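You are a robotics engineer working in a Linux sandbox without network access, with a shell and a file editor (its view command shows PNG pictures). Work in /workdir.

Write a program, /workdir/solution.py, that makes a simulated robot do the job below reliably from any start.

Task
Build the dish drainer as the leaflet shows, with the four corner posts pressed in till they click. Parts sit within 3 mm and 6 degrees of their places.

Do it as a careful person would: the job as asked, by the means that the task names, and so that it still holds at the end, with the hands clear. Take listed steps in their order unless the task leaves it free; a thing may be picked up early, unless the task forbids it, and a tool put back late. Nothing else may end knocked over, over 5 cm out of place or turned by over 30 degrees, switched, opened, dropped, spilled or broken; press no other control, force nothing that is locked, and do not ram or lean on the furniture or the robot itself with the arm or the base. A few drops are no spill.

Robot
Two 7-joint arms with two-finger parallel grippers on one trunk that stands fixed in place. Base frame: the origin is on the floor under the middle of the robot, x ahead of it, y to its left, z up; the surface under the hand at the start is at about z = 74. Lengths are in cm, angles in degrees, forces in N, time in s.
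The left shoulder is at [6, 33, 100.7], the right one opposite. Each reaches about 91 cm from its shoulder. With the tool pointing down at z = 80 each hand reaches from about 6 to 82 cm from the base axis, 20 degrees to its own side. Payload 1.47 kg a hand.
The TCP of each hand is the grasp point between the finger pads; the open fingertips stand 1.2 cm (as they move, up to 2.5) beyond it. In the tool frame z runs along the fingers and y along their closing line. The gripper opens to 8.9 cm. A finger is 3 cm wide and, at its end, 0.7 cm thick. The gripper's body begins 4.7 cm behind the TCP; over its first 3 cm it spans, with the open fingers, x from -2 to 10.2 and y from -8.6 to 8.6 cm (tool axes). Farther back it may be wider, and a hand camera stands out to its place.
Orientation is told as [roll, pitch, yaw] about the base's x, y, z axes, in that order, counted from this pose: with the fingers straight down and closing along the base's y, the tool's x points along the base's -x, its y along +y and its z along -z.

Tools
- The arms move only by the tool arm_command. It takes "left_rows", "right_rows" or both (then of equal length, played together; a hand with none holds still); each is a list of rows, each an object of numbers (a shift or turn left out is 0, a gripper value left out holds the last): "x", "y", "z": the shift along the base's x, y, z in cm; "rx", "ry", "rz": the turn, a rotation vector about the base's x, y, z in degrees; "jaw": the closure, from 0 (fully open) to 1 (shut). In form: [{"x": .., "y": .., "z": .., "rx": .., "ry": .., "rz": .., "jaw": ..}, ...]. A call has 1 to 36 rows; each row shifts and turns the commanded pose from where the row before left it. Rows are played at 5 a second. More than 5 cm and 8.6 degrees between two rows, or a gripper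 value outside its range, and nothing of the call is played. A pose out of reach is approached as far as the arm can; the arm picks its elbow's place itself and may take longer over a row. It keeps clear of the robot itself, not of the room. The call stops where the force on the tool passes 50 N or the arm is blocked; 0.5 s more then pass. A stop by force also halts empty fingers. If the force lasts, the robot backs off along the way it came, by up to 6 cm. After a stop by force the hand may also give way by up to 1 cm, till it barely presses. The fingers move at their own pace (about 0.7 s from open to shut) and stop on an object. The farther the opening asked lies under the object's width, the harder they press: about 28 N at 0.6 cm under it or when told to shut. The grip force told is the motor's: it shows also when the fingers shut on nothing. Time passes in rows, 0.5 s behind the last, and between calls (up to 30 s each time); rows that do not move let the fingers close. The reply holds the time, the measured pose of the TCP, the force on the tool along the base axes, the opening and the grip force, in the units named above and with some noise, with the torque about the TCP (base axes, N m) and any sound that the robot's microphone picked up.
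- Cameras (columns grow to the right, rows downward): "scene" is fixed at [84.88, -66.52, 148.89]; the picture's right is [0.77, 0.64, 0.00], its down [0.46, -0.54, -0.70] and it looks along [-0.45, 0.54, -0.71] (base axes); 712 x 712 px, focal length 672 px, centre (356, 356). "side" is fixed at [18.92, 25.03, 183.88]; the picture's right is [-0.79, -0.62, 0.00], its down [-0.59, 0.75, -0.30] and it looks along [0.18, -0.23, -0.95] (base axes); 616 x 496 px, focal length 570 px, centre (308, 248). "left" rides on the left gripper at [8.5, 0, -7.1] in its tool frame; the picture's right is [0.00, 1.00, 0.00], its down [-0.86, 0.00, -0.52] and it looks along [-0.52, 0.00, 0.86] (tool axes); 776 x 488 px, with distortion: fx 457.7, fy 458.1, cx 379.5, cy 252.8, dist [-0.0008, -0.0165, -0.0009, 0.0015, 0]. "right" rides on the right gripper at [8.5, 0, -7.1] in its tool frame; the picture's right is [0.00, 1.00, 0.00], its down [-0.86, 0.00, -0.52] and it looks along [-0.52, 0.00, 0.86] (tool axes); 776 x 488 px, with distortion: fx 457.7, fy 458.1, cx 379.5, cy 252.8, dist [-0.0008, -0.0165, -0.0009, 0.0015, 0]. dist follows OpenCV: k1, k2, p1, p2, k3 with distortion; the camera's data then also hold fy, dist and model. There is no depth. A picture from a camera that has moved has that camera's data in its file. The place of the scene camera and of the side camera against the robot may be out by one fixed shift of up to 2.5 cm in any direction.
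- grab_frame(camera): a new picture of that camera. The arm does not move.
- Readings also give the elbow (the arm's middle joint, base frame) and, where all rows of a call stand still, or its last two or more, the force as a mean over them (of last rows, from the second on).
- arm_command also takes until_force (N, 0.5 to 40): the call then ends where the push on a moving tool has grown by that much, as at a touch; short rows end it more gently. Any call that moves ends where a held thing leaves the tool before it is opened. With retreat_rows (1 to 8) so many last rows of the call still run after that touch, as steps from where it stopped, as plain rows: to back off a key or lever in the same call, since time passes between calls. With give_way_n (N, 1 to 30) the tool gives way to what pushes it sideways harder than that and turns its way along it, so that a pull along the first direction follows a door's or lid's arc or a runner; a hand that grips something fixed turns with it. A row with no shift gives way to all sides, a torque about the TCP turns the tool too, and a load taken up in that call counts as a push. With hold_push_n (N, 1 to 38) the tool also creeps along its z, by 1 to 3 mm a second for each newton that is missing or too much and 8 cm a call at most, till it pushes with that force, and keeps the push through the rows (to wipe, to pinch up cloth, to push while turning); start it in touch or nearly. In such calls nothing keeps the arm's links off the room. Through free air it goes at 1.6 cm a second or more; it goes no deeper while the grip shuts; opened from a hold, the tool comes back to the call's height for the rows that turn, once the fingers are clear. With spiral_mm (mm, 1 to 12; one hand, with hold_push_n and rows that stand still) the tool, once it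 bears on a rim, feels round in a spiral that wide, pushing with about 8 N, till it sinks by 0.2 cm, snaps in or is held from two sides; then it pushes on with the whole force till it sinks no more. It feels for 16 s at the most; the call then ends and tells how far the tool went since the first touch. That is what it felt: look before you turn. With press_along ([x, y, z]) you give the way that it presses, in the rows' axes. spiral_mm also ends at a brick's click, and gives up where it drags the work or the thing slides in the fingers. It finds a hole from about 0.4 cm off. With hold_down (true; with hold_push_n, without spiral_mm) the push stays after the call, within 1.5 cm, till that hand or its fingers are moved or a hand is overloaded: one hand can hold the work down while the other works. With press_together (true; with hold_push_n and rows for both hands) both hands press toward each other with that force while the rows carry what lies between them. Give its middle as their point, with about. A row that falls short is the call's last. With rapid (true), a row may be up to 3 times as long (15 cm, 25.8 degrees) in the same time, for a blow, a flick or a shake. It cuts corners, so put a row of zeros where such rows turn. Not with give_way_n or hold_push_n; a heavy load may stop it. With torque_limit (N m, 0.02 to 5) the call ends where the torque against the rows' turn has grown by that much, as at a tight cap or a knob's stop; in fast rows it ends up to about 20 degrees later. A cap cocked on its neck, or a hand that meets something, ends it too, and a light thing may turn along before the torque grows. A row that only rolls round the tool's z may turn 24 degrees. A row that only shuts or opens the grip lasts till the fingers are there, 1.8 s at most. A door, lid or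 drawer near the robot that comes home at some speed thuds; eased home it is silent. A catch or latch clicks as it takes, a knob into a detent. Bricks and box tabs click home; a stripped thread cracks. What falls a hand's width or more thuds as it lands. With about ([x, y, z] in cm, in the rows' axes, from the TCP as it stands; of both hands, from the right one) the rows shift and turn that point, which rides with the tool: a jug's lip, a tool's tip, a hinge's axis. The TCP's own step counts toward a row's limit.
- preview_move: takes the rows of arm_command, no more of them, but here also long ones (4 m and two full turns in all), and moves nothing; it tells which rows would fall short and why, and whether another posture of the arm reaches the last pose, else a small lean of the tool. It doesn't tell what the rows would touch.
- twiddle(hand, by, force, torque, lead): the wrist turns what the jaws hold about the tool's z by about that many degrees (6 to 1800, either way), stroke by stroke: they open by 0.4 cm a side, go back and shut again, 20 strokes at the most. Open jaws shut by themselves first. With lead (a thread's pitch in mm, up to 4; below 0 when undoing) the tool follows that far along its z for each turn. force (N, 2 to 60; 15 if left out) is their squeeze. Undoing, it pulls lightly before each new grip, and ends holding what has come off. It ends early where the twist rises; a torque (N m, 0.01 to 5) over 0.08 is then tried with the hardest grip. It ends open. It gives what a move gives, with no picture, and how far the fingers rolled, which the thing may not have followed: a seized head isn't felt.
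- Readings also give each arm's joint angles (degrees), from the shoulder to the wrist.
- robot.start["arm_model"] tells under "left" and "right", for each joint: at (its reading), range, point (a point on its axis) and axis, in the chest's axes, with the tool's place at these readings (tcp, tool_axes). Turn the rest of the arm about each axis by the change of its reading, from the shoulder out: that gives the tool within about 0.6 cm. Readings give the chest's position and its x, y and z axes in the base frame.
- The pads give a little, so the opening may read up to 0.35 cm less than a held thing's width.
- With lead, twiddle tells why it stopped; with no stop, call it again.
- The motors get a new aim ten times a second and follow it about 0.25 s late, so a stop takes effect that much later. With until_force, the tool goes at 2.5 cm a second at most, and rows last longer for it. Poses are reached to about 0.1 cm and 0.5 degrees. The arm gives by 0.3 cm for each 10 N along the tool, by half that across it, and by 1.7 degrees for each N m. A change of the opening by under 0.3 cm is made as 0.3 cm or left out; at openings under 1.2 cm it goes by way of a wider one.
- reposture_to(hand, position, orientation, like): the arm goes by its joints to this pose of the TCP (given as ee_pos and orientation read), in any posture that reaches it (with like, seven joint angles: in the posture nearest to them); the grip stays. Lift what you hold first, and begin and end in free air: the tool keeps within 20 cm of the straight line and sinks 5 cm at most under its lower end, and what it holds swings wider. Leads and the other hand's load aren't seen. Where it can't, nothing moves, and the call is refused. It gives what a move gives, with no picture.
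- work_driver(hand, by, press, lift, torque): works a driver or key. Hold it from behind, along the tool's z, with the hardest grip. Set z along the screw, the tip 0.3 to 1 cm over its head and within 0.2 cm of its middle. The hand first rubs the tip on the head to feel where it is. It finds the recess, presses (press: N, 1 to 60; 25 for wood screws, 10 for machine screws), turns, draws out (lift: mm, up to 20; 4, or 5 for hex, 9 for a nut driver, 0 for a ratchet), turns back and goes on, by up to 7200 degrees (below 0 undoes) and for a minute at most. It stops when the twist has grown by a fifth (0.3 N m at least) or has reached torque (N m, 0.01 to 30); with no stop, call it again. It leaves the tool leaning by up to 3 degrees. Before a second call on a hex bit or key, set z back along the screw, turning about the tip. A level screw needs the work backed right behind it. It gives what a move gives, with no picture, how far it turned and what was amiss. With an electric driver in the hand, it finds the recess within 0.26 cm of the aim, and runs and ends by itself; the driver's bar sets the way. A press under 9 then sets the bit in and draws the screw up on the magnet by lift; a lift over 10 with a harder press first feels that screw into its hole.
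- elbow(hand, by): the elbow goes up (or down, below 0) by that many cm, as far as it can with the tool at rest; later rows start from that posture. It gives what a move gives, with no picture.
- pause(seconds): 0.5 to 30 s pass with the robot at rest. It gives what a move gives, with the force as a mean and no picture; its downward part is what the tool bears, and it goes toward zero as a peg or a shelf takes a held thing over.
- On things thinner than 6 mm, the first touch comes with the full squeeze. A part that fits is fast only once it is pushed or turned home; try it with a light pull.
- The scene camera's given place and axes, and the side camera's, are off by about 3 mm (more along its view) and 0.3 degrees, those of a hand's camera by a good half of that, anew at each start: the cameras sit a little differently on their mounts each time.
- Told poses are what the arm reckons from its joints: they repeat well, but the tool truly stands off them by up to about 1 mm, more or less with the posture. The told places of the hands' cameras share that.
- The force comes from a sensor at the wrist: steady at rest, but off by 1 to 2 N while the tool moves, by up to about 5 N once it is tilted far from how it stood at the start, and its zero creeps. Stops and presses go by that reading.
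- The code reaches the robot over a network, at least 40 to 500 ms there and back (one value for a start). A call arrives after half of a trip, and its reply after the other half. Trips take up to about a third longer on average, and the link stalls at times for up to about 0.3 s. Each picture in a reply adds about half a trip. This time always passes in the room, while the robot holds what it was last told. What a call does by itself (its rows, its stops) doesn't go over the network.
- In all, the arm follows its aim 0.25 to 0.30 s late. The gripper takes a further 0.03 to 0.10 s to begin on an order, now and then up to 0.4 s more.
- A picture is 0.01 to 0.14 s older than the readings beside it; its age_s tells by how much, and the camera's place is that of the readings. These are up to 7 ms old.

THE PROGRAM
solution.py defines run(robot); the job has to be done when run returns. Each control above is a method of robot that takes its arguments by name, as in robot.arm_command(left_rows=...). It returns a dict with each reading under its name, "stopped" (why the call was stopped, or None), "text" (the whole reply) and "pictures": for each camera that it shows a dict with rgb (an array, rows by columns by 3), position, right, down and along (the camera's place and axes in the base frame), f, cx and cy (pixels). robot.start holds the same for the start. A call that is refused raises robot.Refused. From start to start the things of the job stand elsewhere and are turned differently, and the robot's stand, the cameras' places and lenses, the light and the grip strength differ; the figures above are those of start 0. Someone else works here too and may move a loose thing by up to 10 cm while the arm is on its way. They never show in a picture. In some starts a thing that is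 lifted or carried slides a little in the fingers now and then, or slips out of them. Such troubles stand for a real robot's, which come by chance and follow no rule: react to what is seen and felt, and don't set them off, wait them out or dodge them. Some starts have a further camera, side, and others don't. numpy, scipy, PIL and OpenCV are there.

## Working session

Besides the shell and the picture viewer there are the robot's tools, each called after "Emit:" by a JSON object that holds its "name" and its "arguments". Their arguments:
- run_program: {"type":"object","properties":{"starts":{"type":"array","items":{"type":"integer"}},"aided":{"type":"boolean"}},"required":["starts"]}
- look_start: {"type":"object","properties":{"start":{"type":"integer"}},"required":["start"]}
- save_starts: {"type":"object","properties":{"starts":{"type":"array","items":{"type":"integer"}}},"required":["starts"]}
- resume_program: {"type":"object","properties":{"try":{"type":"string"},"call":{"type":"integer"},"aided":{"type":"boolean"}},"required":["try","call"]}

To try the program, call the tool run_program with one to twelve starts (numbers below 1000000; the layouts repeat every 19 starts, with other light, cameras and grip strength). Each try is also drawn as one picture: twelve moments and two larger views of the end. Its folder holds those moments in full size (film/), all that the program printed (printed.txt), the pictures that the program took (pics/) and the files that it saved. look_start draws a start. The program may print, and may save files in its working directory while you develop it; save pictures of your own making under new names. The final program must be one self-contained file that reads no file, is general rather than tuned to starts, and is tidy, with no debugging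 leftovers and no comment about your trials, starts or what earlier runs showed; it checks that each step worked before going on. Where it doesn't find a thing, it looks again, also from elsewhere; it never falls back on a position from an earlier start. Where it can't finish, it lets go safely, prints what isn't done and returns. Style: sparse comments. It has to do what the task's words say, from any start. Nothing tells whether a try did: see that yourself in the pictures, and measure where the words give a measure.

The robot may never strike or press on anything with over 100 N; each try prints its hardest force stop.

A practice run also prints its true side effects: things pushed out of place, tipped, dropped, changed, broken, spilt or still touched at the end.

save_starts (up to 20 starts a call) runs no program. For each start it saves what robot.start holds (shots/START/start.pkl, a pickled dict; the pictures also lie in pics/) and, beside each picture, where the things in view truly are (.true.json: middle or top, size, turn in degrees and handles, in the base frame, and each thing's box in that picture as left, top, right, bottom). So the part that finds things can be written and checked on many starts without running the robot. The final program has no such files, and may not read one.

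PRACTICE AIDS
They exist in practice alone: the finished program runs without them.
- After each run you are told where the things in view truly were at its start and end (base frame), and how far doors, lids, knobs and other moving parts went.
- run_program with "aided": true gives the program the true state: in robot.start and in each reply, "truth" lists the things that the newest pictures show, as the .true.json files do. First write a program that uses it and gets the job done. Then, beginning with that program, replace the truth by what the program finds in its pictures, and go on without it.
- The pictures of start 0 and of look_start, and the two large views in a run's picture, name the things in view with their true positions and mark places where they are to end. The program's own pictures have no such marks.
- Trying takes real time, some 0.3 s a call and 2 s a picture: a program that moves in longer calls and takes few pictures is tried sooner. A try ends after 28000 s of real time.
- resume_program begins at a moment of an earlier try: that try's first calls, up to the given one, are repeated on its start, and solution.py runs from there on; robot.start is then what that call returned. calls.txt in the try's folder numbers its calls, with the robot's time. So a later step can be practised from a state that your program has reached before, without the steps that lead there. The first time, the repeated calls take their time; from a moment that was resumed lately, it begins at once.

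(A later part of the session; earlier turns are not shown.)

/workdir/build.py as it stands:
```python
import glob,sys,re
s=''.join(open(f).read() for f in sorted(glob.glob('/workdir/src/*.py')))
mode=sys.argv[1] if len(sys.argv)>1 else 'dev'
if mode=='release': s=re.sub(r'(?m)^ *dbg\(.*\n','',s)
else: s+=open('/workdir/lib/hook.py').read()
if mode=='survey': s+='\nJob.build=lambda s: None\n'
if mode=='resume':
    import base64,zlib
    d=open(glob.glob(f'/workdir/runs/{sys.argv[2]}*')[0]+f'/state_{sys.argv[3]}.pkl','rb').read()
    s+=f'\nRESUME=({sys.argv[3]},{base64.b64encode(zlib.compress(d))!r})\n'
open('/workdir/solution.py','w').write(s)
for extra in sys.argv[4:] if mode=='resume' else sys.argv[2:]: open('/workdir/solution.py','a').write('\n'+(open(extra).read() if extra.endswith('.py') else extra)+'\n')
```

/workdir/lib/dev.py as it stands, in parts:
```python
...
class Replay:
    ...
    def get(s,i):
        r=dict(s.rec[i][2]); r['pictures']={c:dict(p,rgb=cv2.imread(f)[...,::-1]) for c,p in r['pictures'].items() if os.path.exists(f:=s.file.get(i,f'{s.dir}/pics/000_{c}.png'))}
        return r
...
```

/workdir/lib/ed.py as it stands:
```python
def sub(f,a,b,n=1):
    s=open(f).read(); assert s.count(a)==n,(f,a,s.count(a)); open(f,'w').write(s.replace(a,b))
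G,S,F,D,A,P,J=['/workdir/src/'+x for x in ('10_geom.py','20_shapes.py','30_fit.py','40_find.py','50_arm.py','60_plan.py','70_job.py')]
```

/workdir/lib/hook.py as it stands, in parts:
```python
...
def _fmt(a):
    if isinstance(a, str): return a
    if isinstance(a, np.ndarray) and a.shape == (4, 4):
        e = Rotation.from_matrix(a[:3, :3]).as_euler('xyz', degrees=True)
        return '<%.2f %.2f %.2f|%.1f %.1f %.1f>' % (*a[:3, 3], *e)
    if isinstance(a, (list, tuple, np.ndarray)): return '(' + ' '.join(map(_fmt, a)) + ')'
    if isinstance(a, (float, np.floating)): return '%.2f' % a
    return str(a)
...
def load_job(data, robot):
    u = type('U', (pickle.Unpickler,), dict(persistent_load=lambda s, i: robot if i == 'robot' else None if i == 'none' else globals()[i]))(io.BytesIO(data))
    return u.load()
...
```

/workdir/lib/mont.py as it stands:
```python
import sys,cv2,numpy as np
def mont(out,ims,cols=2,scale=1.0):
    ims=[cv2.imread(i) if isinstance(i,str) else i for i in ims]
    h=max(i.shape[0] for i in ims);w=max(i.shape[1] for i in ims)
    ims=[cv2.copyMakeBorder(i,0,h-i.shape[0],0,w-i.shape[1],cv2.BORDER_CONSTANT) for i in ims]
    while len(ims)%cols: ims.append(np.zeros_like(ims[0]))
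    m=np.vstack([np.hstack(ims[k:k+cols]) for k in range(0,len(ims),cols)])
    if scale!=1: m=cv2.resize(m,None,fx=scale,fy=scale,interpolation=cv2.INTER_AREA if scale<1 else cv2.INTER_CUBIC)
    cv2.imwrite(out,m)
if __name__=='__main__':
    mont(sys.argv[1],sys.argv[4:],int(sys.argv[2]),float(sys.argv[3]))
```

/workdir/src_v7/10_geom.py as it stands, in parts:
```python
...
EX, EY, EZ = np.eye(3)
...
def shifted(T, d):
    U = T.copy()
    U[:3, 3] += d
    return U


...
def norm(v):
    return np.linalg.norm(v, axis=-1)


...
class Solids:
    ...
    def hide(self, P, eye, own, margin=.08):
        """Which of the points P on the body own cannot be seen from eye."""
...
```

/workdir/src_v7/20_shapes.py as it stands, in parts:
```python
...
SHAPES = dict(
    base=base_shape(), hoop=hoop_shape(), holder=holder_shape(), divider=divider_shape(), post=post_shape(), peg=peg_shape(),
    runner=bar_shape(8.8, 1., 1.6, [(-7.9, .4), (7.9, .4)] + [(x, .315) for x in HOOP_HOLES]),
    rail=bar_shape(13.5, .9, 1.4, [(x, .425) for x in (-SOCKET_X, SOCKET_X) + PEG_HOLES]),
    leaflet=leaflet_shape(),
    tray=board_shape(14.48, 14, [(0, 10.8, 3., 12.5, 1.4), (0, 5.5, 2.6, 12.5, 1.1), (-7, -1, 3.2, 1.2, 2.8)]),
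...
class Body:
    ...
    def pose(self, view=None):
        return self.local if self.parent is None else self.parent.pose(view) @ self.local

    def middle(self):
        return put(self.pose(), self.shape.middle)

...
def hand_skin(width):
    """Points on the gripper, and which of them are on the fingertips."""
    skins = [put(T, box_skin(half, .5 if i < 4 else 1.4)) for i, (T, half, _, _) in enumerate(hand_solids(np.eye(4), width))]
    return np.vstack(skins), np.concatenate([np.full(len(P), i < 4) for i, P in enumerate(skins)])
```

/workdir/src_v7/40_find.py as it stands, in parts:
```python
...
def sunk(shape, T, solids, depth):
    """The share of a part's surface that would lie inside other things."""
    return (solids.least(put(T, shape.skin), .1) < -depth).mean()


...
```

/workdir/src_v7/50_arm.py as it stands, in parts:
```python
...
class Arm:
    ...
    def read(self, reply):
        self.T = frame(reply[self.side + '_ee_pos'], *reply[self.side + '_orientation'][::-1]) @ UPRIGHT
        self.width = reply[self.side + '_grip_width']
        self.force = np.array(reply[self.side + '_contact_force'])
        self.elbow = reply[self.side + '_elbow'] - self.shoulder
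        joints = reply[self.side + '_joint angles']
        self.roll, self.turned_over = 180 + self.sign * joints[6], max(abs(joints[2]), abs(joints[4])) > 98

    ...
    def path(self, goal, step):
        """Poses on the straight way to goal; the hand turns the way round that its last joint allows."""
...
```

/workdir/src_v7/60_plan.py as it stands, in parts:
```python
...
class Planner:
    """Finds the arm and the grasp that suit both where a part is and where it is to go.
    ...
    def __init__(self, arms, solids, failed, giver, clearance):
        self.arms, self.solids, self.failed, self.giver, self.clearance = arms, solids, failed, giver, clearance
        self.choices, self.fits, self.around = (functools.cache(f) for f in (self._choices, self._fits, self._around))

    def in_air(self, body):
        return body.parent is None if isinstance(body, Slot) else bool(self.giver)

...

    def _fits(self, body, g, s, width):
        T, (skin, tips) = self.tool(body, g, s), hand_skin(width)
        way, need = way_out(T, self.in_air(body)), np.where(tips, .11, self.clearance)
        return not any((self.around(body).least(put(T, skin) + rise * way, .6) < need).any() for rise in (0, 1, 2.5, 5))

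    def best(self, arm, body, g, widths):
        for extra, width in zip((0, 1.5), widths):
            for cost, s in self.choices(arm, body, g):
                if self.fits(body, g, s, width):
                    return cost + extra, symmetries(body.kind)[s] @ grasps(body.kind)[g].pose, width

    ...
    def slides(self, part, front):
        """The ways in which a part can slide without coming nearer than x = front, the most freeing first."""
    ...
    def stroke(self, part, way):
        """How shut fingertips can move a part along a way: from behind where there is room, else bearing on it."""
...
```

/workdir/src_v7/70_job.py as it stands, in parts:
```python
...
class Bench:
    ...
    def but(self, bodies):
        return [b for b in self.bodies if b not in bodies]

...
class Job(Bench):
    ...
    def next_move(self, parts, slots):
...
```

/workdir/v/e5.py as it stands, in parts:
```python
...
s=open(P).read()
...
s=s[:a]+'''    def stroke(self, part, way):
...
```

```bash
cd /workdir && for r in 016 017 018 020 021 022 030; do for d in runs/${r}_start*; do awk -v d=$(basename $d) '/==/{k=$3} /DROP/{inj=1} /TROUBLE/{ if(inj){inj=0;next} print d,$1,k,substr($0,index($0,"TROUBLE")+8,60)}' $d/log.txt 2>/dev/null; done; done | grep -e "left the" -e slipped -e "lift was" -e "way down" | sed 's/stopped in row [0-9]* //' | cut -c1-90; ls runs | cut -c1-3 | uniq -c | tr '\n' ' '
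```

```text
016_start13 351 rail (right hand): the held thing left the tool;
020_start29 313 post the post has slipped out <56.69 -9.65 87.05|-179.9 0.1 -95.4
020_start29 315 post the post has slipped out <49.67 -8.96 87.09|-179.9 -0.2 -50.
020_start57 559 post the post has slipped out <59.16 -24.31 87.20|-179.9 0.0 -46.
020_start57 561 post the post has slipped out <52.12 -24.15 87.05|-179.9 0.0 -46.
030_start139 336 rail the lift was stopped <48.40 -42.65 80.68|179.8 -0.1 0.0> 0.0
030_start141 83 hoop the lift was stopped <70.53 28.66 86.71|179.9 -0.2 2.3> 0.00
      1 002       1 003       1 004       1 005       1 006       1 007       1 008       1 009       6 010       6 011      10 012       1 013       1 014       1 015       8 016       8 017      12 018      12 019      12 020      12 021      10 022       1 023       1 024       1 025       1 026       1 027       1 028       1 029      12 030 
```

```bash
cd /workdir && cat t19.py; grep -n "" runs/030_start138/calls.txt | sed -n '578,596p' | cut -c1-150; ls runs/030_start138/pics | sed -n '1,3p;$p'; python t19.py 030_start138:571:594
```

```text
# montage of raw pictures by call range: t19.py RUN:FROM:TO ... 
import sys; sys.path.insert(0,'lib')
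from dev import *
ims=[]
for a in sys.argv[1:]:
    run,lo,hi=a.split(':'); r=Replay(run); off=r.rec[0][3]
    for i,f in r.file.items():
        if int(lo)<=i+off<=int(hi):
            im=cv2.imread(f); cv2.putText(im,f'{run[-2:]}:{i+off}',(5,30),0,1,(0,255,255),2); ims.append(im)
mont('v/a.png',ims,3,.66)
578:578 1034.4 s arm_command
579:579 1039.2 s arm_command
580:580 1042.6 s arm_command
581:581 1043.8 s arm_command
582:582 1047.4 s arm_command
583:583 1048.6 s arm_command
584:584 1049.8 s arm_command
585:585 1050.8 s arm_command
586:586 1050.8 s grab_frame
587:587 1050.9 s grab_frame
588:588 1053.3 s arm_command
589:589 1053.4 s grab_frame
590:590 1053.5 s grab_frame
591:591 1055.8 s arm_command
592:592 1055.8 s grab_frame
593:593 1056.0 s grab_frame
594:594 1058.2 s arm_command
595:595 1059.6 s arm_command
596:596 1060.3 s arm_command
000_left.json
000_left.png
000_right.json
825_left.png
```

View /workdir/v/a.png

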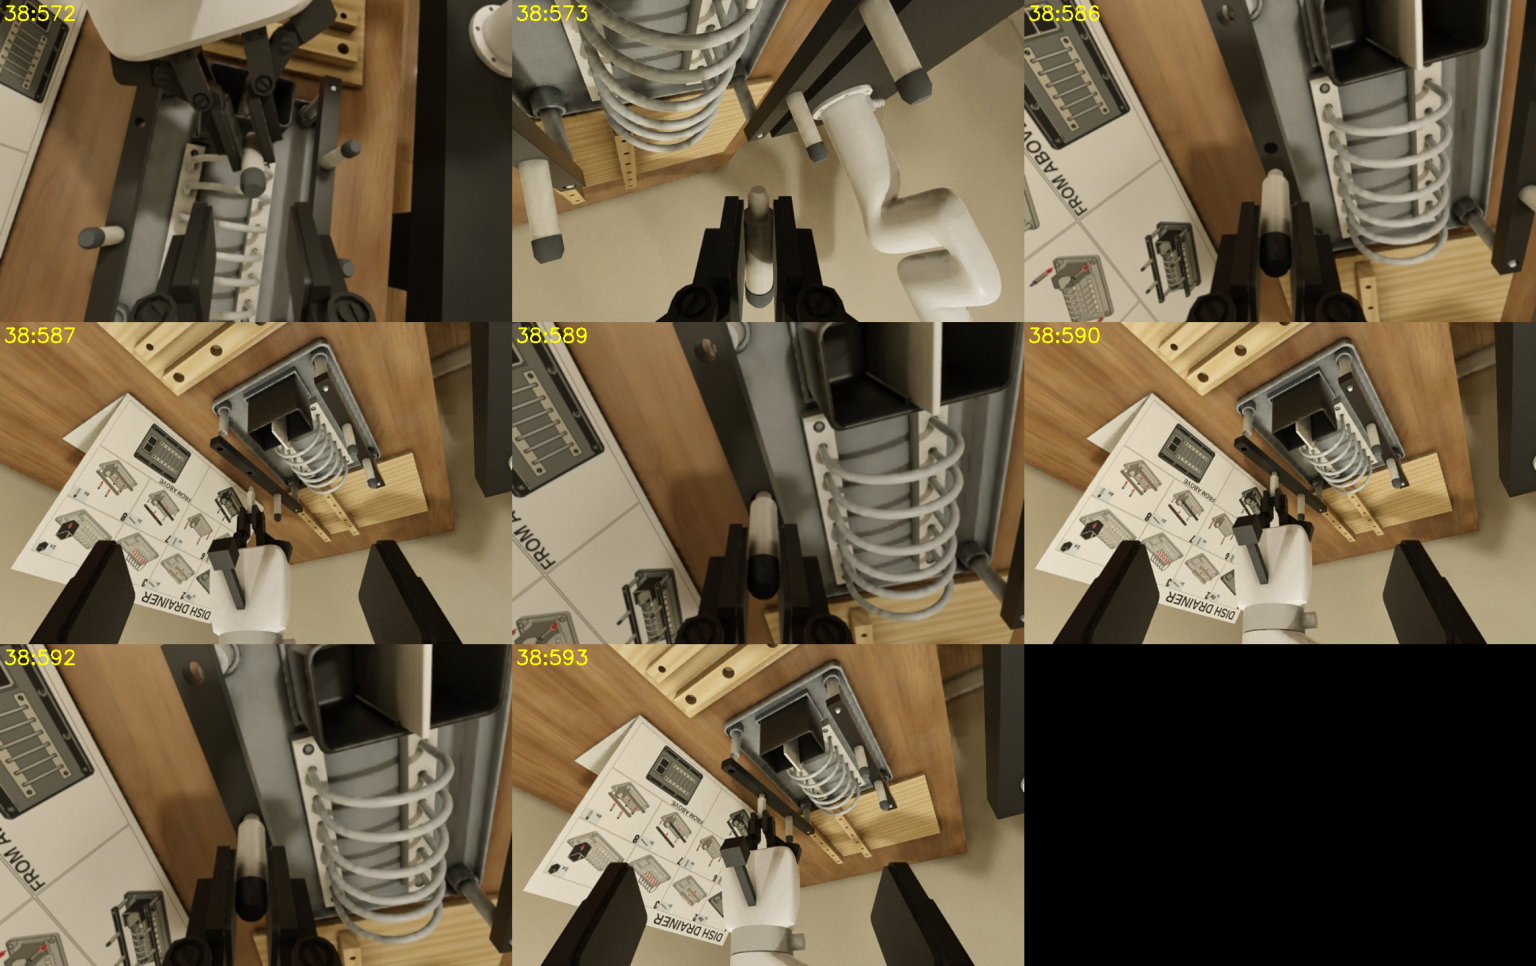

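```bash
cd /workdir && python t19.py 030_start138:553:571; sed -n '/^53[0-9] /,/^549 /p' runs/030_start138/log.txt | grep -v "cand\|anchor\|aim" | cut -c1-170; python - <<'EOF'
import sys; sys.path.insert(0,'/workdir/lib')
from dev import *
r=Replay('030_start138')
for name,k,rep,n in r.rec:
    if 562<=n<=585 and name!='grab_frame':
        print(n,name,[ (a,len(b)) for a,b in k.items() if 'rows' in a],'R',rep['right_ee_pos'],rep['right_orientation'],rep['right_contact_force'],'L',rep['left_ee_pos'],rep['left_orientation'],rep['left_contact_force'],rep.get('heard',''))
EOF
```

```text
533  down 0 miss (-0.02 -0.06) short -0.03 (-0.10 -0.10 0.50)
534  release 2.17
536  check peg 0.69 78 <-0.01 0.04 0.00|-0.1 0.2 0.0>
536 == peg right 0.00 <0.00 0.00 5.62|180.0 0.0 -60.0> <4.50 0.00 0.20|0.0 0.0 0.0> direct
539 pre peg (0.82 76) moved <0.02 -0.02 0.00|-0.2 -0.3 -0.0> local <10.49 5.50 1.40|-0.2 -0.3 0.0>
542  grip 1.23 (-0.10 -0.20 -0.10) <0.07 -0.01 -0.06|-0.2 0.0 -0.2>
547 DROP peg 0.30 (54.72 -18.00 82.88)
549 TROUBLE dropped <54.75 -18.04 85.29|179.9 -0.3 -56.3> 0.00
563 arm_command [('right_rows', 1)] R [55.19, -15.01, 82.01] [14.0, -14.5, 114.7] [0.0, -0.4, 0.0] L [50.41, 48.4, 103.13] [0.1, 0.1, -179.9] [-0.1, -0.6, 0.0] 
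564 arm_command [('right_rows', 5)] R [54.32, -15.38, 77.76] [13.9, -14.5, 114.7] [-0.1, -0.6, 0.2] L [50.41, 48.4, 103.14] [0.1, 0.1, -179.9] [-0.2, -0.5, 0.1] 
565 arm_command [('right_rows', 1)] R [54.33, -15.42, 77.76] [13.9, -14.5, 114.7] [0.0, -0.5, 0.3] L [50.41, 48.4, 103.13] [0.1, 0.1, -179.9] [-0.2, -0.5, 0.1] 
566 arm_command [('right_rows', 3)] R [54.29, -15.38, 80.77] [13.9, -14.5, 114.7] [0.1, -0.6, 0.0] L [50.42, 48.4, 103.13] [0.1, 0.0, -179.9] [0.1, -0.4, 0.1] 
567 arm_command [('right_rows', 13)] R [46.01, -1.54, 91.89] [30.4, -45.1, 89.7] [0.4, -1.0, -0.1] L [50.41, 48.41, 103.13] [0.1, 0.1, -179.9] [-0.2, -0.6, 0.2] 
568 arm_command [('left_rows', 1)] R [46.01, -1.55, 91.89] [30.4, -45.1, 89.7] [0.5, -1.0, -0.1] L [50.41, 48.41, 103.13] [0.1, 0.1, -179.9] [0.0, -0.6, 0.2] 
569 arm_command [('left_rows', 20)] R [46.01, -1.56, 91.89] [30.4, -45.1, 89.7] [0.3, -0.9, -0.1] L [45.15, 12.87, 103.76] [15.2, 42.5, 111.1] [0.3, 0.0, 0.4] 
571 arm_command [('left_rows', 5)] R [46.01, -1.55, 91.89] [30.4, -45.1, 89.7] [0.4, -0.9, 0.0] L [45.06, 6.44, 97.36] [15.1, 42.9, 111.0] [0.0, 0.0, 0.5] 
574 arm_command [('left_rows', 1)] R [46.01, -1.55, 91.89] [30.4, -45.1, 89.7] [0.3, -0.9, -0.1] L [44.95, 6.22, 97.09] [15.1, 42.9, 111.5] [-0.1, 0.0, 0.3] 
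575 arm_command [('left_rows', 5)] R [46.01, -1.55, 91.89] [30.4, -45.1, 89.7] [0.4, -1.0, 0.0] L [44.94, 3.08, 93.98] [15.0, 42.9, 111.4] [-0.3, -0.1, 0.4] 
576 arm_command [('left_rows', 1)] R [46.03, -1.55, 91.89] [30.5, -45.1, 89.6] [1.2, -0.8, -0.2] L [44.91, 3.08, 93.93] [15.0, 42.9, 111.3] [-1.2, -0.1, 0.3] 
577 arm_command [('right_rows', 1)] R [45.96, -1.48, 91.86] [30.5, -45.1, 89.6] [0.3, -1.0, 0.0] L [44.94, 3.09, 93.93] [15.0, 42.9, 111.5] [-0.3, 0.2, 0.4] 
578 arm_command [('right_rows', 7)] R [52.98, -10.12, 100.27] [30.3, -45.0, 89.7] [0.1, -0.7, 0.0] L [44.94, 3.09, 93.93] [15.0, 42.9, 111.5] [-0.3, 0.4, 0.5] 
579 arm_command [('right_rows', 21)] R [48.19, -53.64, 103.05] [-0.3, -0.1, 179.9] [-0.1, 0.1, 0.0] L [44.94, 3.08, 93.93] [15.0, 42.9, 111.5] [0.1, 0.0, 0.5] 
580 arm_command [('left_rows', 14)] R [48.19, -53.64, 103.06] [-0.3, -0.1, 179.9] [-0.2, 0.1, 0.1] L [53.12, -2.58, 93.4] [-0.1, -0.2, 76.8] [0.3, -0.6, 0.3] 
581 arm_command [('right_rows', 1)] R [48.19, -53.64, 103.06] [-0.3, -0.1, 179.9] [-0.2, 0.1, 0.0] L [53.12, -2.57, 93.4] [-0.1, -0.2, 76.9] [0.4, -0.5, 0.4] 
582 arm_command [('right_rows', 15)] R [41.14, -35.57, 108.71] [-10.2, -12.6, 97.7] [-0.1, 0.0, -0.6] L [53.12, -2.58, 93.39] [-0.1, -0.2, 76.9] [0.1, -0.8, 0.5] 
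583 arm_command [('right_rows', 3)] R [39.6, -31.33, 110.17] [-6.8, -19.1, 78.2] [-0.5, 0.6, -0.2] L [53.12, -2.58, 93.4] [-0.1, -0.2, 76.9] [0.1, -0.7, -0.1] 
584 arm_command [('right_rows', 3)] R [37.85, -27.23, 111.55] [-0.2, -24.2, 57.9] [-0.3, 0.6, -0.2] L [53.12, -2.57, 93.39] [-0.1, -0.2, 76.9] [0.1, -0.5, -0.1] 
585 arm_command [('right_rows', 2)] R [38.01, -27.22, 111.55] [-0.2, -24.3, 58.1] [-0.1, 0.5, -0.2] L [53.12, -2.57, 93.4] [-0.1, -0.2, 76.9] [0.2, -0.6, -0.1] 
```

View /workdir/v/a.png

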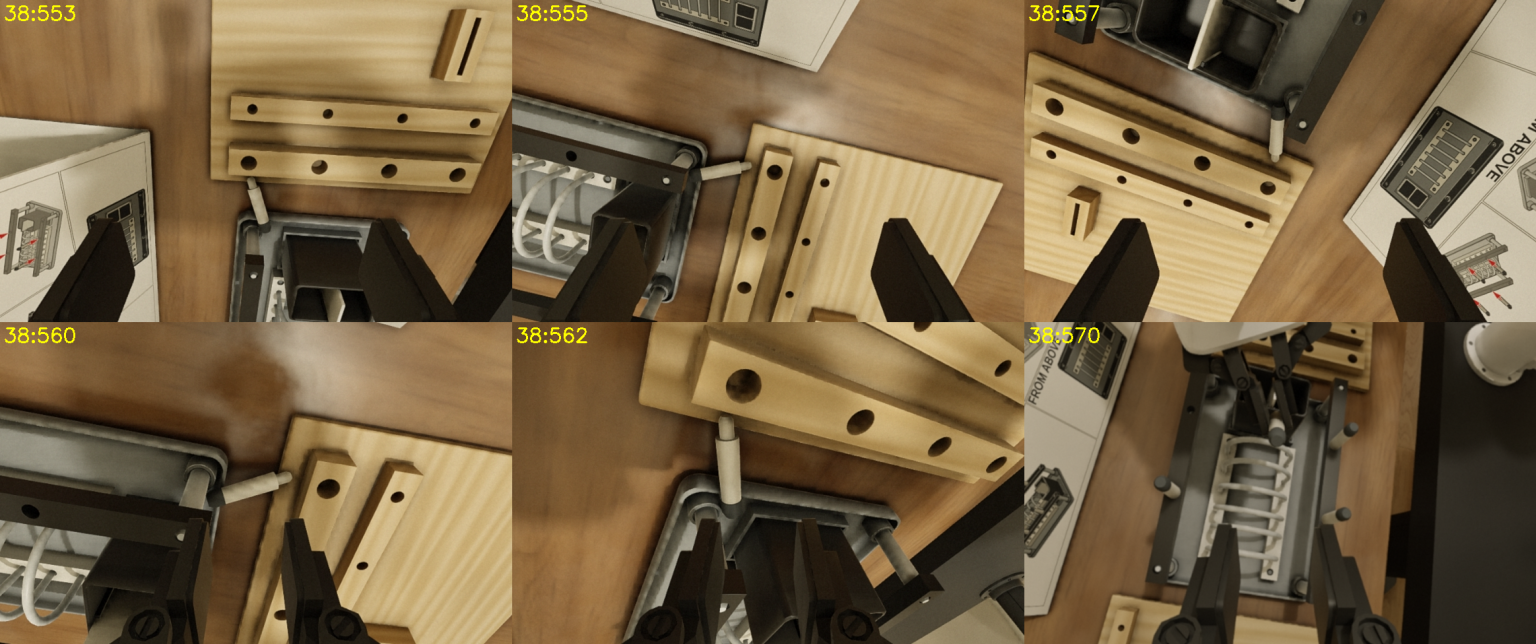

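```bash
cd /workdir && ls runs/030_start136/state_* runs/030_start130/state_* | sed 's/.*start//' | sort -t_ -k2 -n | tail -8 | tr '\n' ' '; grep -n "class Solids" -A42 src/*.py | cut -d- -f3- | head -60; cat > t27.py <<'EOF'
import sys,time,warnings; sys.path.insert(0,'lib'); warnings.simplefilter('ignore')
from dev import *
import dev,cProfile,pstats
f=lambda *a:' '.join(dev._fmt(x) for x in a).replace('0.00','0').replace('-0 ','0 ')
j=load_job(open(sys.argv[1],'rb').read(),None)
todo=[s for s in j.slots['peg'] if s not in j.placed]
parts=[b for b in j.but(j.placed.values()) if b.kind=='peg']
part=[b for b in parts if b.parent is None][0]
print(len(parts),f(part.pose()))
pr=cProfile.Profile(); pr.enable()
t=time.time(); p=j.next_move([part],todo); print('next',p and p.cost,time.time()-t,flush=True)
planner = Planner(j.arms, [s for s in j.planner().solids if s[3] is not part], [], None, .6)
t=time.time(); ways=planner.slides(part,j.centre[0]-20.5); print('slides',len(ways),time.time()-t,flush=True)
for w in ways[:int(sys.argv[2])]:
    t=time.time(); s=planner.stroke(part,w); print('stroke',f(w),s and f(s.start,s.way,s.bearing),time.time()-t,flush=True)
pr.disable(); pstats.Stats(pr).sort_stats('cumtime').print_stats(12)
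EOF
```

```text
130/state_486.pkl 136/state_501.pkl 130/state_505.pkl 130/state_530.pkl 136/state_541.pkl 130/state_549.pkl 130/state_580.pkl 130/state_613.pkl src/10_geom.py:84:class Solids:
    """Boxes and cylinders: frames, half sizes, roundness and the body that each belongs to."""

    def __init__(self, items):
        self.items = items
        self.T = np.array([i[0] for i in items]).reshape(-1, 4, 4)
        self.half = np.array([i[1] for i in items]).reshape(-1, 3)
        self.round = np.array([i[2] for i in items], bool)
        self.owner = np.array([id(i[3]) for i in items])

    def near(self, p, radius):
        keep = self.distance(np.array([p])).min(0) < radius if self.items else []
        return Solids([i for i, k in zip(self.items, keep) if k])

    def distance(self, P):
        q = np.abs(np.einsum('mji,nmj->nmi', self.T[:, :3, :3], P[:, None] - self.T[:, :3, 3], optimize=True))
        q[:, self.round, 0] = np.hypot(q[:, self.round, 0], q[:, self.round, 1])
        q[:, self.round, 1] = 0
        q -= self.half
        return norm(np.maximum(q, 0)) + np.minimum(q.max(-1), 0)

    def least(self, P, limit):
        """Each point's distance to the nearest solid, told exactly only where it is under limit."""
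        extent = np.einsum('mij,mj->mi', np.abs(self.T[:, :3, :3]), self.half) + limit
        close = (np.abs(P[:, None] - self.T[:, :3, 3]) < extent).all(2).any(1)
        gap = np.full(len(P), float(limit))
        if close.any():
            gap[close] = self.distance(P[close]).min(1)
        return gap

    def hide(self, P, eye, own, margin=.08):
        """Which of the points P on the body own cannot be seen from eye."""
        hidden = np.zeros(len(P), bool)
        to, span = self.T[:, :3, 3] - eye, norm(P - eye)
        d = (P - eye) / span[:, None]
        n, m = np.nonzero((to ** 2).sum(1) - (d @ to.T) ** 2 < (norm(self.half) + 2 * margin) ** 2)
        h = self.half[m] + np.where(self.owner[m] == id(own), -.025, margin)[:, None]
        o = np.einsum('kji,kj->ki', self.T[m, :3, :3], P[n] - self.T[m, :3, 3])
        v = np.einsum('kji,kj->ki', self.T[m, :3, :3], -d[n]) + 1e-9
        t0, t1 = (-h - o) / v, (h - o) / v
        lo, hi = np.minimum(t0, t1), np.maximum(t0, t1)
        k = self.round[m]
        a, b = (v[k, :2] ** 2).sum(1), (o[k, :2] * v[k, :2]).sum(1)
```

```bash
cd /workdir && python build.py dev && (timeout 570 python t27.py runs/030_start136/state_541.pkl 1 2>&1 | cut -c1-150 | grep -v '^$' > v/p1.txt &) ; timeout 560 python t27.py runs/030_start130/state_613.pkl 1 2>&1 | cut -c1-150 | grep -v '^$'; sleep 12; cat v/p1.txt
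```

```text
1 <50.60 -16.72 74.37|-0.0 0.0 -22.4>
next None 78.77914500236511
slides 12 284.3325242996216
1 <53.84 -5.93 76.84|-177.1 75.8 -180.0>
next None 26.705058813095093
slides 9 80.41871309280396
```

```bash
cd /workdir && grep -n "\.distance(\|\.least(" src/*.py | cut -c1-140; sed -n 1,30p src/10_geom.py; python - <<'EOF'
import sys; sys.path.insert(0,'lib')
from dev import *
print(len(hand_skin(0)[0]),hand_skin(0)[1].sum(), {k:(len(s.solids),len(s.skin),len(s.core)) for k,s in SHAPES.items()})
EOF
```

```text
src/10_geom.py:95:        keep = self.distance(np.array([p])).min(0) < radius if self.items else []
src/10_geom.py:111:            gap[close] = self.distance(P[close]).min(1)
src/40_find.py:94:    gap = np.minimum(solids.distance(grid), solids.distance(grid - .6 * EZ)).min(1)
src/40_find.py:135:    return (solids.least(put(T, shape.skin), .1) < -depth).mean()
src/40_find.py:159:        at_rest = not sunk(shape, body.local, solids, .1) and (under[2] < TABLE or solids.least(under[None], .1)[0] < 0)
src/40_find.py:168:    while shape.lowest(T) > TABLE and solids.least(put(T, shape.skin), .1).min() > 0:
src/40_find.py:175:    buried, height = (solids.least(put(T, shape.core), .1) < 0).mean(), shape.lowest(T) - TABLE
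src/40_find.py:176:    rests = height > -slack and min(height, solids.least(put(T, shape.skin), 9).min()) < slack
src/60_plan.py:141:        return not any((self.around(body).least(put(T, skin) + rise * way, .6) < need).any() for rise in (0, 1, 2.5, 5))
src/60_plan.py:189:            caught = (walls.least(core, .1) < 0).sum()
src/60_plan.py:192:                if (walls.least(core + length * way, .1) < 0).sum() > caught or P[:, 0].min() < min(front, skin[:, 0].min
src/60_plan.py:195:                    merit = walls.least(P, 3).mean() + 2 * self.can_take(Body(part.kind, shifted(T, length * way))) - len
src/60_plan.py:218:            while strain < np.inf and (gap := min(own.least(P, .1).min(), (self.around(part).least(P, .6) - need).min()))
src/60_plan.py:220:            lead = next((s for s in np.arange(0, 2.6, .25) if own.least(P[tips] + s * ahead, .1).min() < -bite), None)
src/60_plan.py:221:            bearing = own.least(P[tips] - (bite + .1) * EZ, .1).min() < -bite and norm(offset - (offset @ T[:3, 0]) * T[:
src/60_plan.py:222:            if strain < np.inf and (lead or bearing) and all((self.around(part).least(P + d, .6) >= need).all() for d in 
src/70_job.py:261:            if Solids(solids).least(put(spot.pose(), spot.shape.skin), 1).min() > .9:
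"""Builds the dish drainer: every part is located by fitting its edge model to hand-camera
pictures, carried by whichever arm can reach, and inserted under sight and touch."""
import contextlib
import functools
import itertools
from collections import namedtuple

import cv2
import numpy as np
from numpy.linalg import inv
from scipy import fft
from scipy.optimize import linear_sum_assignment
from scipy.spatial.transform import Rotation

EX, EY, EZ = np.eye(3)
TABLE, TABLE_EDGE = 74., 22.


# ---------------------------------------------------------------- frames

def frame(p=(0, 0, 0), yaw=0., pitch=0., roll=0.):
    T = np.eye(4)
    T[:3, :3] = Rotation.from_euler('xyz', [roll, pitch, yaw], degrees=True).as_matrix()
    T[:3, 3] = p
    return T


def twist(v):
    T = np.eye(4)
    T[:3, :3] = Rotation.from_rotvec(v[3:]).as_matrix()
1466 552 {'base': (17, 4454, 1120), 'hoop': (14, 200, 128), 'holder': (10, 1824, 408), 'divider': (1, 256, 56), 'post': (2, 102, 28), 'peg': (3, 96, 32), 'runner': (1, 332, 72), 'rail': (1, 404, 102), 'leaflet': (2, 9140, 1612), 'tray': (4, 4912, 916), 'rack': (3, 4546, 820)}
```

```bash
cd /workdir && python - <<'EOF'
import sys; sys.path.insert(0,'lib')
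from ed import *
s=open(G).read()
a=s.index("    def distance(self, P):"); b=s.index("    def hide(self")
s=s[:a]+'''    def gaps(self, q, m):
        """The distances of points q, each in the frame of its solid m."""
        q, k = np.abs(q), self.round[m]
        q[..., k, 0], q[..., k, 1] = np.hypot(q[..., k, 0], q[..., k, 1]), 0
        q -= self.half[m]
        return norm(np.maximum(q, 0)) + np.minimum(q.max(-1), 0)

    def distance(self, P):
        return self.gaps(np.einsum('mji,nmj->nmi', self.T[:, :3, :3], P[:, None] - self.middle, optimize=True), slice(None))

    def least(self, P, limit):
        """Each point's distance to the nearest solid, or limit if that is less."""
        low, high, axes = self.middle - self.extent - limit, self.middle + self.extent + limit, P.T.copy()
        some = np.flatnonzero(((high > axes.min(1)) & (low < axes.max(1))).all(1))
        inside = [(x > low[some, i, None]) & (x < high[some, i, None]) for i, x in enumerate(axes)]
        m, n = np.nonzero(inside[0] & inside[1] & inside[2])
        m, gap = some[m], np.full(len(P), float(limit))
        np.minimum.at(gap, n, self.gaps(np.einsum('kji,kj->ki', self.T[m, :3, :3], P[n] - self.middle[m]), m))
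        return gap

'''+s[b:]
s=s.replace("""        self.owner = np.array([id(i[3]) for i in items])
""","""        self.owner = np.array([id(i[3]) for i in items])
        self.middle, self.extent = self.T[:, :3, 3], np.einsum('mij,mj->mi', np.abs(self.T[:, :3, :3]), self.half)
""")
open(G,'w').write(s)
EOF
sed -n '/def hide/,$p' src/10_geom.py | head -30; sed -n 130,193p src/40_find.py; python build.py dev && timeout 560 python t27.py runs/030_start130/state_613.pkl 1 2>&1 | cut -c1-150 | grep -v '^$'
```

```text
    def hide(self, P, eye, own, margin=.08):
        """Which of the points P on the body own cannot be seen from eye."""
        hidden = np.zeros(len(P), bool)
        to, span = self.T[:, :3, 3] - eye, norm(P - eye)
        d = (P - eye) / span[:, None]
        n, m = np.nonzero((to ** 2).sum(1) - (d @ to.T) ** 2 < (norm(self.half) + 2 * margin) ** 2)
        h = self.half[m] + np.where(self.owner[m] == id(own), -.025, margin)[:, None]
        o = np.einsum('kji,kj->ki', self.T[m, :3, :3], P[n] - self.T[m, :3, 3])
        v = np.einsum('kji,kj->ki', self.T[m, :3, :3], -d[n]) + 1e-9
        t0, t1 = (-h - o) / v, (h - o) / v
        lo, hi = np.minimum(t0, t1), np.maximum(t0, t1)
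        k = self.round[m]
        a, b = (v[k, :2] ** 2).sum(1), (o[k, :2] * v[k, :2]).sum(1)
        root = np.sqrt(np.maximum(b * b - a * ((o[k, :2] ** 2).sum(1) - h[k, 0] ** 2), 0))
        lo[k, :2], hi[k, :2] = ((-b - root) / a)[:, None], ((-b + root) / a)[:, None]
        hidden[n[np.minimum(hi.min(1), span[n]) > np.maximum(lo.max(1), .3) + 1e-6]] = True
        return hidden
    return share * count / (count + 20)


def sunk(shape, T, solids, depth):
    """The share of a part's surface that would lie inside other things."""
    return (solids.least(put(T, shape.skin), .1) < -depth).mean()


def flattened(shape, T, solids):
    """The pose like T in which a part lies flat on the table, in the base or on a board."""
    up = max(np.vstack([T[:3, :3].T, -T[:3, :3].T]), key=lambda axis: axis[2])
    T = turned(T, twist(np.r_[0, 0, 0, unit(np.cross(up, EZ)) * np.radians(angle(up, EZ))]), put(T, shape.middle))
    poses = [shifted(T, (TABLE + z - shape.lowest(T)) * EZ) for z in (0, FLOOR, 1)]
    return min(poses, key=lambda U: sunk(shape, U, solids, .05))


def settle_on(kind, T, views, known, reach):
    """Fits a loose part from the pose T: freely, rocked both ways and flat. Returns its rating and pose."""
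    shape, found = SHAPES[kind], []
    for rock in (0, -14, 14) if kind in BARS else (0,):
        body = Body(kind, T @ turned(np.eye(4), frame(roll=rock), shape.middle))
        for turn, span in (((0, 4, 4), reach), (6, .15)) if kind in BARS else ((10, reach),):
            score = rating(*fit(views, [body], [loosely(body, span, turn)], known + [body], span)[body])
        found.append((score, body.local))
    best, solids = max(found, key=lambda f: f[0]), Solids([s for b in known for s in b.solids()])
    body = Body(kind, flattened(shape, best[1], solids))
    if norm(body.middle() - put(best[1], shape.middle)) < .6:
        score = rating(*fit(views, [body], [level(body, .3, 3)], known + [body], .3)[body])
        under = np.r_[body.middle()[:2], shape.lowest(body.local) - .1]
        at_rest = not sunk(shape, body.local, solids, .1) and (under[2] < TABLE or solids.least(under[None], .1)[0] < 0)
        dbg('  cand flat', best[0], score, at_rest)
        if score > best[0] - (.2 if at_rest else .03):
            return max(score, best[0]), body.local
    return best[0] - .05 * (kind in BARS), best[1]


def fallen(shape, T, solids):
    """The pose T let straight down till the part meets something."""
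    while shape.lowest(T) > TABLE and solids.least(put(T, shape.skin), .1).min() > 0:
        T = shifted(T, -.1 * EZ)
    return T


def borne(shape, T, solids, slack):
    """Whether a part at T would rest on the table, or on something on it, to within slack."""
    buried, height = (solids.least(put(T, shape.core), .1) < 0).mean(), shape.lowest(T) - TABLE
    rests = height > -slack and min(height, solids.least(put(T, shape.skin), 9).min()) < slack
    return rests and put(T, shape.middle)[0] > TABLE_EDGE and sunk(shape, T, solids, slack / 3) < .05 and buried < slack / 6


def search(kind, views, centre, half, known, heights=(0, 1)):
    """The likeliest pose of a loose part near centre, with its rating."""
    shape, top, found = SHAPES[kind], TopView(views, centre, half, known), [(0., None)]
    solids = Solids([s for b in known for s in b.solids()])
    yaws = np.arange(0, 180, 3.) if kind in BARS else np.arange(0, 360, 6.)
    for lie in LYING[kind]:
        starts = propose(top, kind, [resting(kind, *lie, TABLE + z) for z in heights], yaws, 4)
        for start in [T for _, T in starts if borne(shape, T, solids, 2)][:7 if kind in BARS else len(heights) + 1]:
            for yaw in (0, 180) if kind in ('post', 'peg', 'holder') and any(lie) else (0,):
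                rated, T = settle_on(kind, turned(start, frame(yaw=yaw), put(start, shape.middle)), views, known, .7)
                dbg('  cand', kind, start, T, rated, borne(shape, T, solids, .6))
                if borne(shape, T, solids, .6):
                    found.append((rated, T))
    return max(found, key=lambda f: f[0])
1 <50.60 -16.72 74.37|-0.0 0.0 -22.4>
next None 7.131212472915649
slides 12 14.148228168487549
stroke (0.99 0.13 0) None 13.96869969367981
         9388563 function calls (9344220 primitive calls) in 35.249 seconds
   Ordered by: cumulative time
   List reduced from 264 to 12 due to restriction <12>
   ncalls  tottime  percall  cumtime  percall filename:lineno(function)
    46319   11.160    0.000   21.108    0.000 src:109(least)
12860/2405    0.019    0.000   16.560    0.007 {built-in method builtins.any}
     3478    0.117    0.000   16.530    0.005 src:1056(best)
        1    0.004    0.004   14.148   14.148 src:1094(slides)
       29    0.000    0.000   14.096    0.486 src:1090(can_take)
     2349    0.008    0.000   14.095    0.006 src:1091(<genexpr>)
        1    0.456    0.456   13.969   13.969 src:1113(stroke)
    12639    0.204    0.000   11.321    0.001 src:1051(_fits)
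    25278    0.302    0.000   10.387    0.000 src:1054(<genexpr>)
     4960    0.193    0.000    9.367    0.002 src:1040(_choices)
    92496    0.504    0.000    9.357    0.000 src:826(strain)
        1    0.000    0.000    7.131    7.131 src:1407(next_move)
```

```bash
cd /workdir && python - <<'EOF'
import sys; sys.path.insert(0,'lib')
from ed import *
sub(P,"""        self.choices, self.fits, self.around = (functools.cache(f) for f in (self._choices, self._fits, self._around))
""","""        self.choices, self.fits, self.around, self.trapped = map(functools.cache, (self._choices, self._fits, self._around, self._trapped))
""")
sub(P,"""    def _fits(self, body, g, s, width):
""",'''    def _trapped(self, body):
        """Whether a loose part lies under something that it would catch on when lifted."""
        if body.parent or self.in_air(body):
            return False
        shares = [sunk(body.shape, shifted(body.pose(), rise * EZ), self.around(body), .12) for rise in np.arange(0, 10, .7)]
        return max(shares) > shares[0]

    def _fits(self, body, g, s, width):
''')
sub(P,"""                if self.fits(body, g, s, width):""","""                if not self.trapped(body) and self.fits(body, g, s, width):""")
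EOF
python build.py dev; cat t20.py; sed -n 1,128p src/40_find.py
```

```text
# offline test of the finder on the injected drops: t20.py RUN[:k]...
import sys,re,time; sys.path.insert(0,'lib')
from dev import *
import dev
VERB='-v' in sys.argv
if not VERB: dev.dbg=lambda *a:None
def cases(run):
    d=glob.glob(f'runs/{run}*')[0]; L=open(d+'/log.txt').read().split('\n'); out=[]
    for i,l in enumerate(L):
        if ' DROP ' in l:
            st=[int(x.split()[0]) for x in L[:i] if ' == ' in x][-1]; grip=[int(x.split()[0]) for x in L[:i] if ' grip ' in x][-1]
            side=[x.split()[3] for x in L[:i] if ' == ' in x][-1]
            rest=[x for x in L[i:] if ' found ' in x or ' == ' in x]
            if rest and ' found ' in rest[0]:
                out.append((st,grip,side,l.split()[2],np.array(re.findall(r'\((.*)\)',l)[0].split(),float),int(rest[0].split()[0]),rest[0]))
    return out
ims=[]
for a in [x for x in sys.argv[1:] if x[0]!='-']:
    run,*k=a.split(':')
    for n,(st,grip,side,kind,mid,end,line) in enumerate(cases(run)):
        if k and n!=int(k[0]): continue
        r=Replay(run); j=load_job(open(f'{r.dir}/state_{st}.pkl','rb').read(),r)
        tcp=np.array(r.rec[grip][2][side+'_ee_pos'])
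        part=min([b for b in j.but(j.placed.values()) if b.kind==kind],key=lambda b:norm(b.middle()-tcp))
        part.attach(None); part.local=shifted(part.local,mid-part.middle()); j.bodies=j.but([part]); views=[]
        for i in range(st+1,end+1):
            nm,kk,rep,c=r.rec[i]
            if nm!='grab_frame':
                for x in j.arms: x.read(rep)
            elif i>end-12:
                arm=[x for x in j.arms if x.side==kk['camera']][0]; pic=r.get(i)['pictures'][arm.side]; arm.T=told_camera(pic)@inv(arm.mount); views.append(arm.view(pic))
        views=views[-3:]; j.look_round=lambda *a:views
        for x in j.arms: x.jaw=lambda w:None
        t=time.time(); rated,T=j.glance(part,np.r_[mid[:2],75],32,22)
        print(run[-2:],n,kind,mid,'was',line.split(')')[1],'now %.2f'%rated,dev._fmt(T),'%.0fs'%(time.time()-t),flush=True)
        if T is not None:
            part.local=T; v=views[1]; uv=v.project(part.middle())[0].astype(int); x0,y0=np.clip(uv-(130,110),0,(776-260,488-220))
            im=draw(v,[part],j.bodies+[part],1.4,(x0,y0,x0+260,y0+220)); cv2.putText(im,f'{run[-2:]}:{n} {rated:.2f}',(5,22),0,.7,(0,255,255),2); ims.append(im)
mont(os.environ.get('OUT','v/a.png'),ims,4,1)


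# ---------------------------------------------------------------- searching the table

CELL = .2
# Pitch and roll in which a part can lie.
LYING = dict(runner=((0, 0), (0, 90)), rail=((0, 0), (0, 90)), holder=((0, 0), (90, 0), (0, 90)), hoop=((90, 0),),
             divider=((0, 90),), post=((90, 0),), peg=((90, 0),))
# Whether a thing is lighter or darker than wood.
TONE = dict(runner=1, rail=-1, holder=-1, hoop=.5, divider=1, post=.5, peg=.3, leaflet=1)
# The rating from which a match is trusted.
SURE = dict(runner=.67, rail=.62, holder=.58, hoop=.6, divider=.66, post=.6, peg=.6)


class TopView:
    """Pictures laid flat at chosen heights: how edges run there and how much it looks like wood.
    What the hands or the known bodies cover is left out."""

    def __init__(self, views, centre, half, known):
        self.views, self.known, self.levels = views, known, {}
        self.corner = np.subtract(centre[:2], half)
        self.shape = np.ceil(2 * np.ones(2) * half / CELL).astype(int)
        self.padded = [fft.next_fast_len(n + 120, True) for n in self.shape]

    def clear(self, view, z):
        mask = np.ones(view.size[::-1], np.uint8)
        for T, half, _, _ in view.blockers(self.known).items:
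            P = put(T, np.array(list(itertools.product(*zip(np.negative(half) - .1, np.add(half, .1))))))
            uv, c = view.project(P)
            if P[:, 2].max() > z and c[:, 2].min() > 1:
                cv2.fillConvexPoly(mask, cv2.convexHull(uv.round().astype(np.int32)), 0)
        return mask

    def level(self, z):
        if z not in self.levels:
            P = np.dstack([np.moveaxis(np.indices(self.shape), 0, -1) * CELL + self.corner, np.full(self.shape, z)])
            total = np.zeros((*self.shape, 5), np.float32)
            for view in self.views:
                uv, c = view.project(P)
                uv = uv.clip(-9, 9999).astype(np.float32)
                seen = cv2.remap(self.clear(view, z), uv[..., 0], uv[..., 1], cv2.INTER_NEAREST) * (c[..., 2] > 3)
                flat = cv2.remap(cv2.GaussianBlur(view.image, (0, 0), .8), uv[..., 0], uv[..., 1], cv2.INTER_LINEAR)
                light = np.maximum(flat[..., 0], 0) + 25
                flat = np.dstack([np.log(light), flat[..., 1] / light])
                gx, gy = np.gradient(flat, axis=(0, 1))
                xx, xy, yy = (gx * gx).sum(-1), (gx * gy).sum(-1), (gy * gy).sum(-1)
                runs = cv2.GaussianBlur(np.dstack([xx - yy, 2 * xy]) / (xx + yy + .06 ** 2)[..., None], (0, 0), .8)
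                total += np.dstack([runs, flat, np.ones(self.shape)]) * cv2.erode(seen, np.ones((3, 3)))[..., None]
            seen = np.minimum(total[..., 4:], 1)
            field = total[..., :4] / (total[..., 4:] + 1e-3)
            around = cv2.GaussianBlur(np.dstack([field[..., 2:], seen]), (0, 0), 12)
            field[..., 2:] += (1 - seen) * around[..., :2] / (around[..., 2:] + 1e-4)
            self.levels[z] = fft.rfft2(np.moveaxis(field, -1, 0), self.padded)
        return self.levels[z]

    def score(self, plan, yaw, tone):
        """How well a plan, turned by yaw, fits with its middle on each cell."""
        P, across, inner, outer, top = plan

        def stamp(points, values):
            grid = np.zeros(self.padded, np.float32)
            np.add.at(grid, tuple((put(frame(yaw=yaw), points)[:, :2] / -CELL).round().astype(int).T), values)
            return fft.rfft2(grid)

        def cells(spectrum):
            return fft.irfft2(spectrum, self.padded)[:self.shape[0], :self.shape[1]]

        heights, turn, edges = np.round(P[:, 2]), 2 * (across + np.radians(yaw)), 0
        for z in np.unique(heights):
            k = heights == z
            field = self.level(round(P[k, 2].mean(), 1))
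            edges += field[0] * stamp(P[k], np.cos(turn[k])) + field[1] * stamp(P[k], np.sin(turn[k]))
        if not tone:
            return cells(edges) / len(P)
        field = self.level(top)
        step = stamp(np.vstack([inner, outer]), np.r_[np.full(len(inner), 1 / len(inner)), np.full(len(outer), -1 / len(outer))])
        contrast = cells((float(np.sign(tone)) * .4 * field[2] - field[3]) * step)
        return cells(edges) / len(P) + abs(tone) * contrast.clip(-1, .45)


def plan_of(kind, rest):
    """What shows from above of a part resting at the pose rest: level edges, inside and surroundings."""
    body = Body(kind, rest)
    s, solids = body.shape, Solids(body.solids())
    P, tangent = put(rest, s.P), s.tangent @ rest[:3, :3].T
    across = unit(np.cross(tangent, EZ))
    P = P + across * s.radius[:, None]
    sky = rest[:3, 3] + 1e4 * EZ
    k = (abs(tangent[:, 2]) < .3) & ~solids.hide(P, sky, body) & (P[:, 2] > P[:, 2].max() - 2.6)
    k &= ~Solids([(T, np.add(h, (.06, .06, 0)), r, o) for T, h, r, o in solids.items]).hide(P + .3 * EZ, sky, body)
    top = round(float(np.median(P[k, 2])), 1)
    lo, hi = P.min(0) - 1.2, P.max(0) + 1.2
    grid = np.stack(np.meshgrid(np.arange(lo[0], hi[0], CELL), np.arange(lo[1], hi[1], CELL), [top - .1]), -1).reshape(-1, 3)
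    gap = np.minimum(solids.distance(grid), solids.distance(grid - .6 * EZ)).min(1)
    return P[k], np.arctan2(across[k, 1], across[k, 0]), grid[gap < 0], grid[(gap > .35) & (gap < 1.1)], top


def propose(top, kind, rests, yaws, count):
    """The best places for a part, as (score, pose). A rest is its pose when lying at x = y = 0."""
    found = []
    for rest in rests:
        plan = plan_of(kind, rest)
        scores = np.array([top.score(plan, yaw, TONE.get(kind, 0)) for yaw in yaws])
        best, pick = scores.max(0), scores.argmax(0)
        for _ in range(count):
            i, j = np.unravel_index(best.argmax(), best.shape)
            found.append((best[i, j], frame((*(top.corner + (i * CELL, j * CELL)), 0), yaws[pick[i, j]]) @ rest))
            best[max(0, i - 12):i + 13, max(0, j - 12):j + 13] = -9
    return sorted(found, key=lambda f: -f[0])


def resting(kind, pitch, roll, height):
    R = frame(pitch=pitch, roll=roll)
    return shifted(R, np.r_[-put(R, SHAPES[kind].middle)[:2], height - SHAPES[kind].lowest(R)])


def loosely(body, shift, turn):
    return Free(body, shift, turn, frame(body.shape.middle))


def level(body, shift, turn):
    return Free(body, (shift, shift, 0), (0, 0, turn), inv(body.pose()) @ frame(body.middle()))


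def slacks(views):
    return [Free(view.slack, .04, 0) for view in views]
```

```bash
cd /workdir && python t19.py 030_start137:438:446 030_start141:418:425 030_start136:439:446
```

```text
(no output)
```

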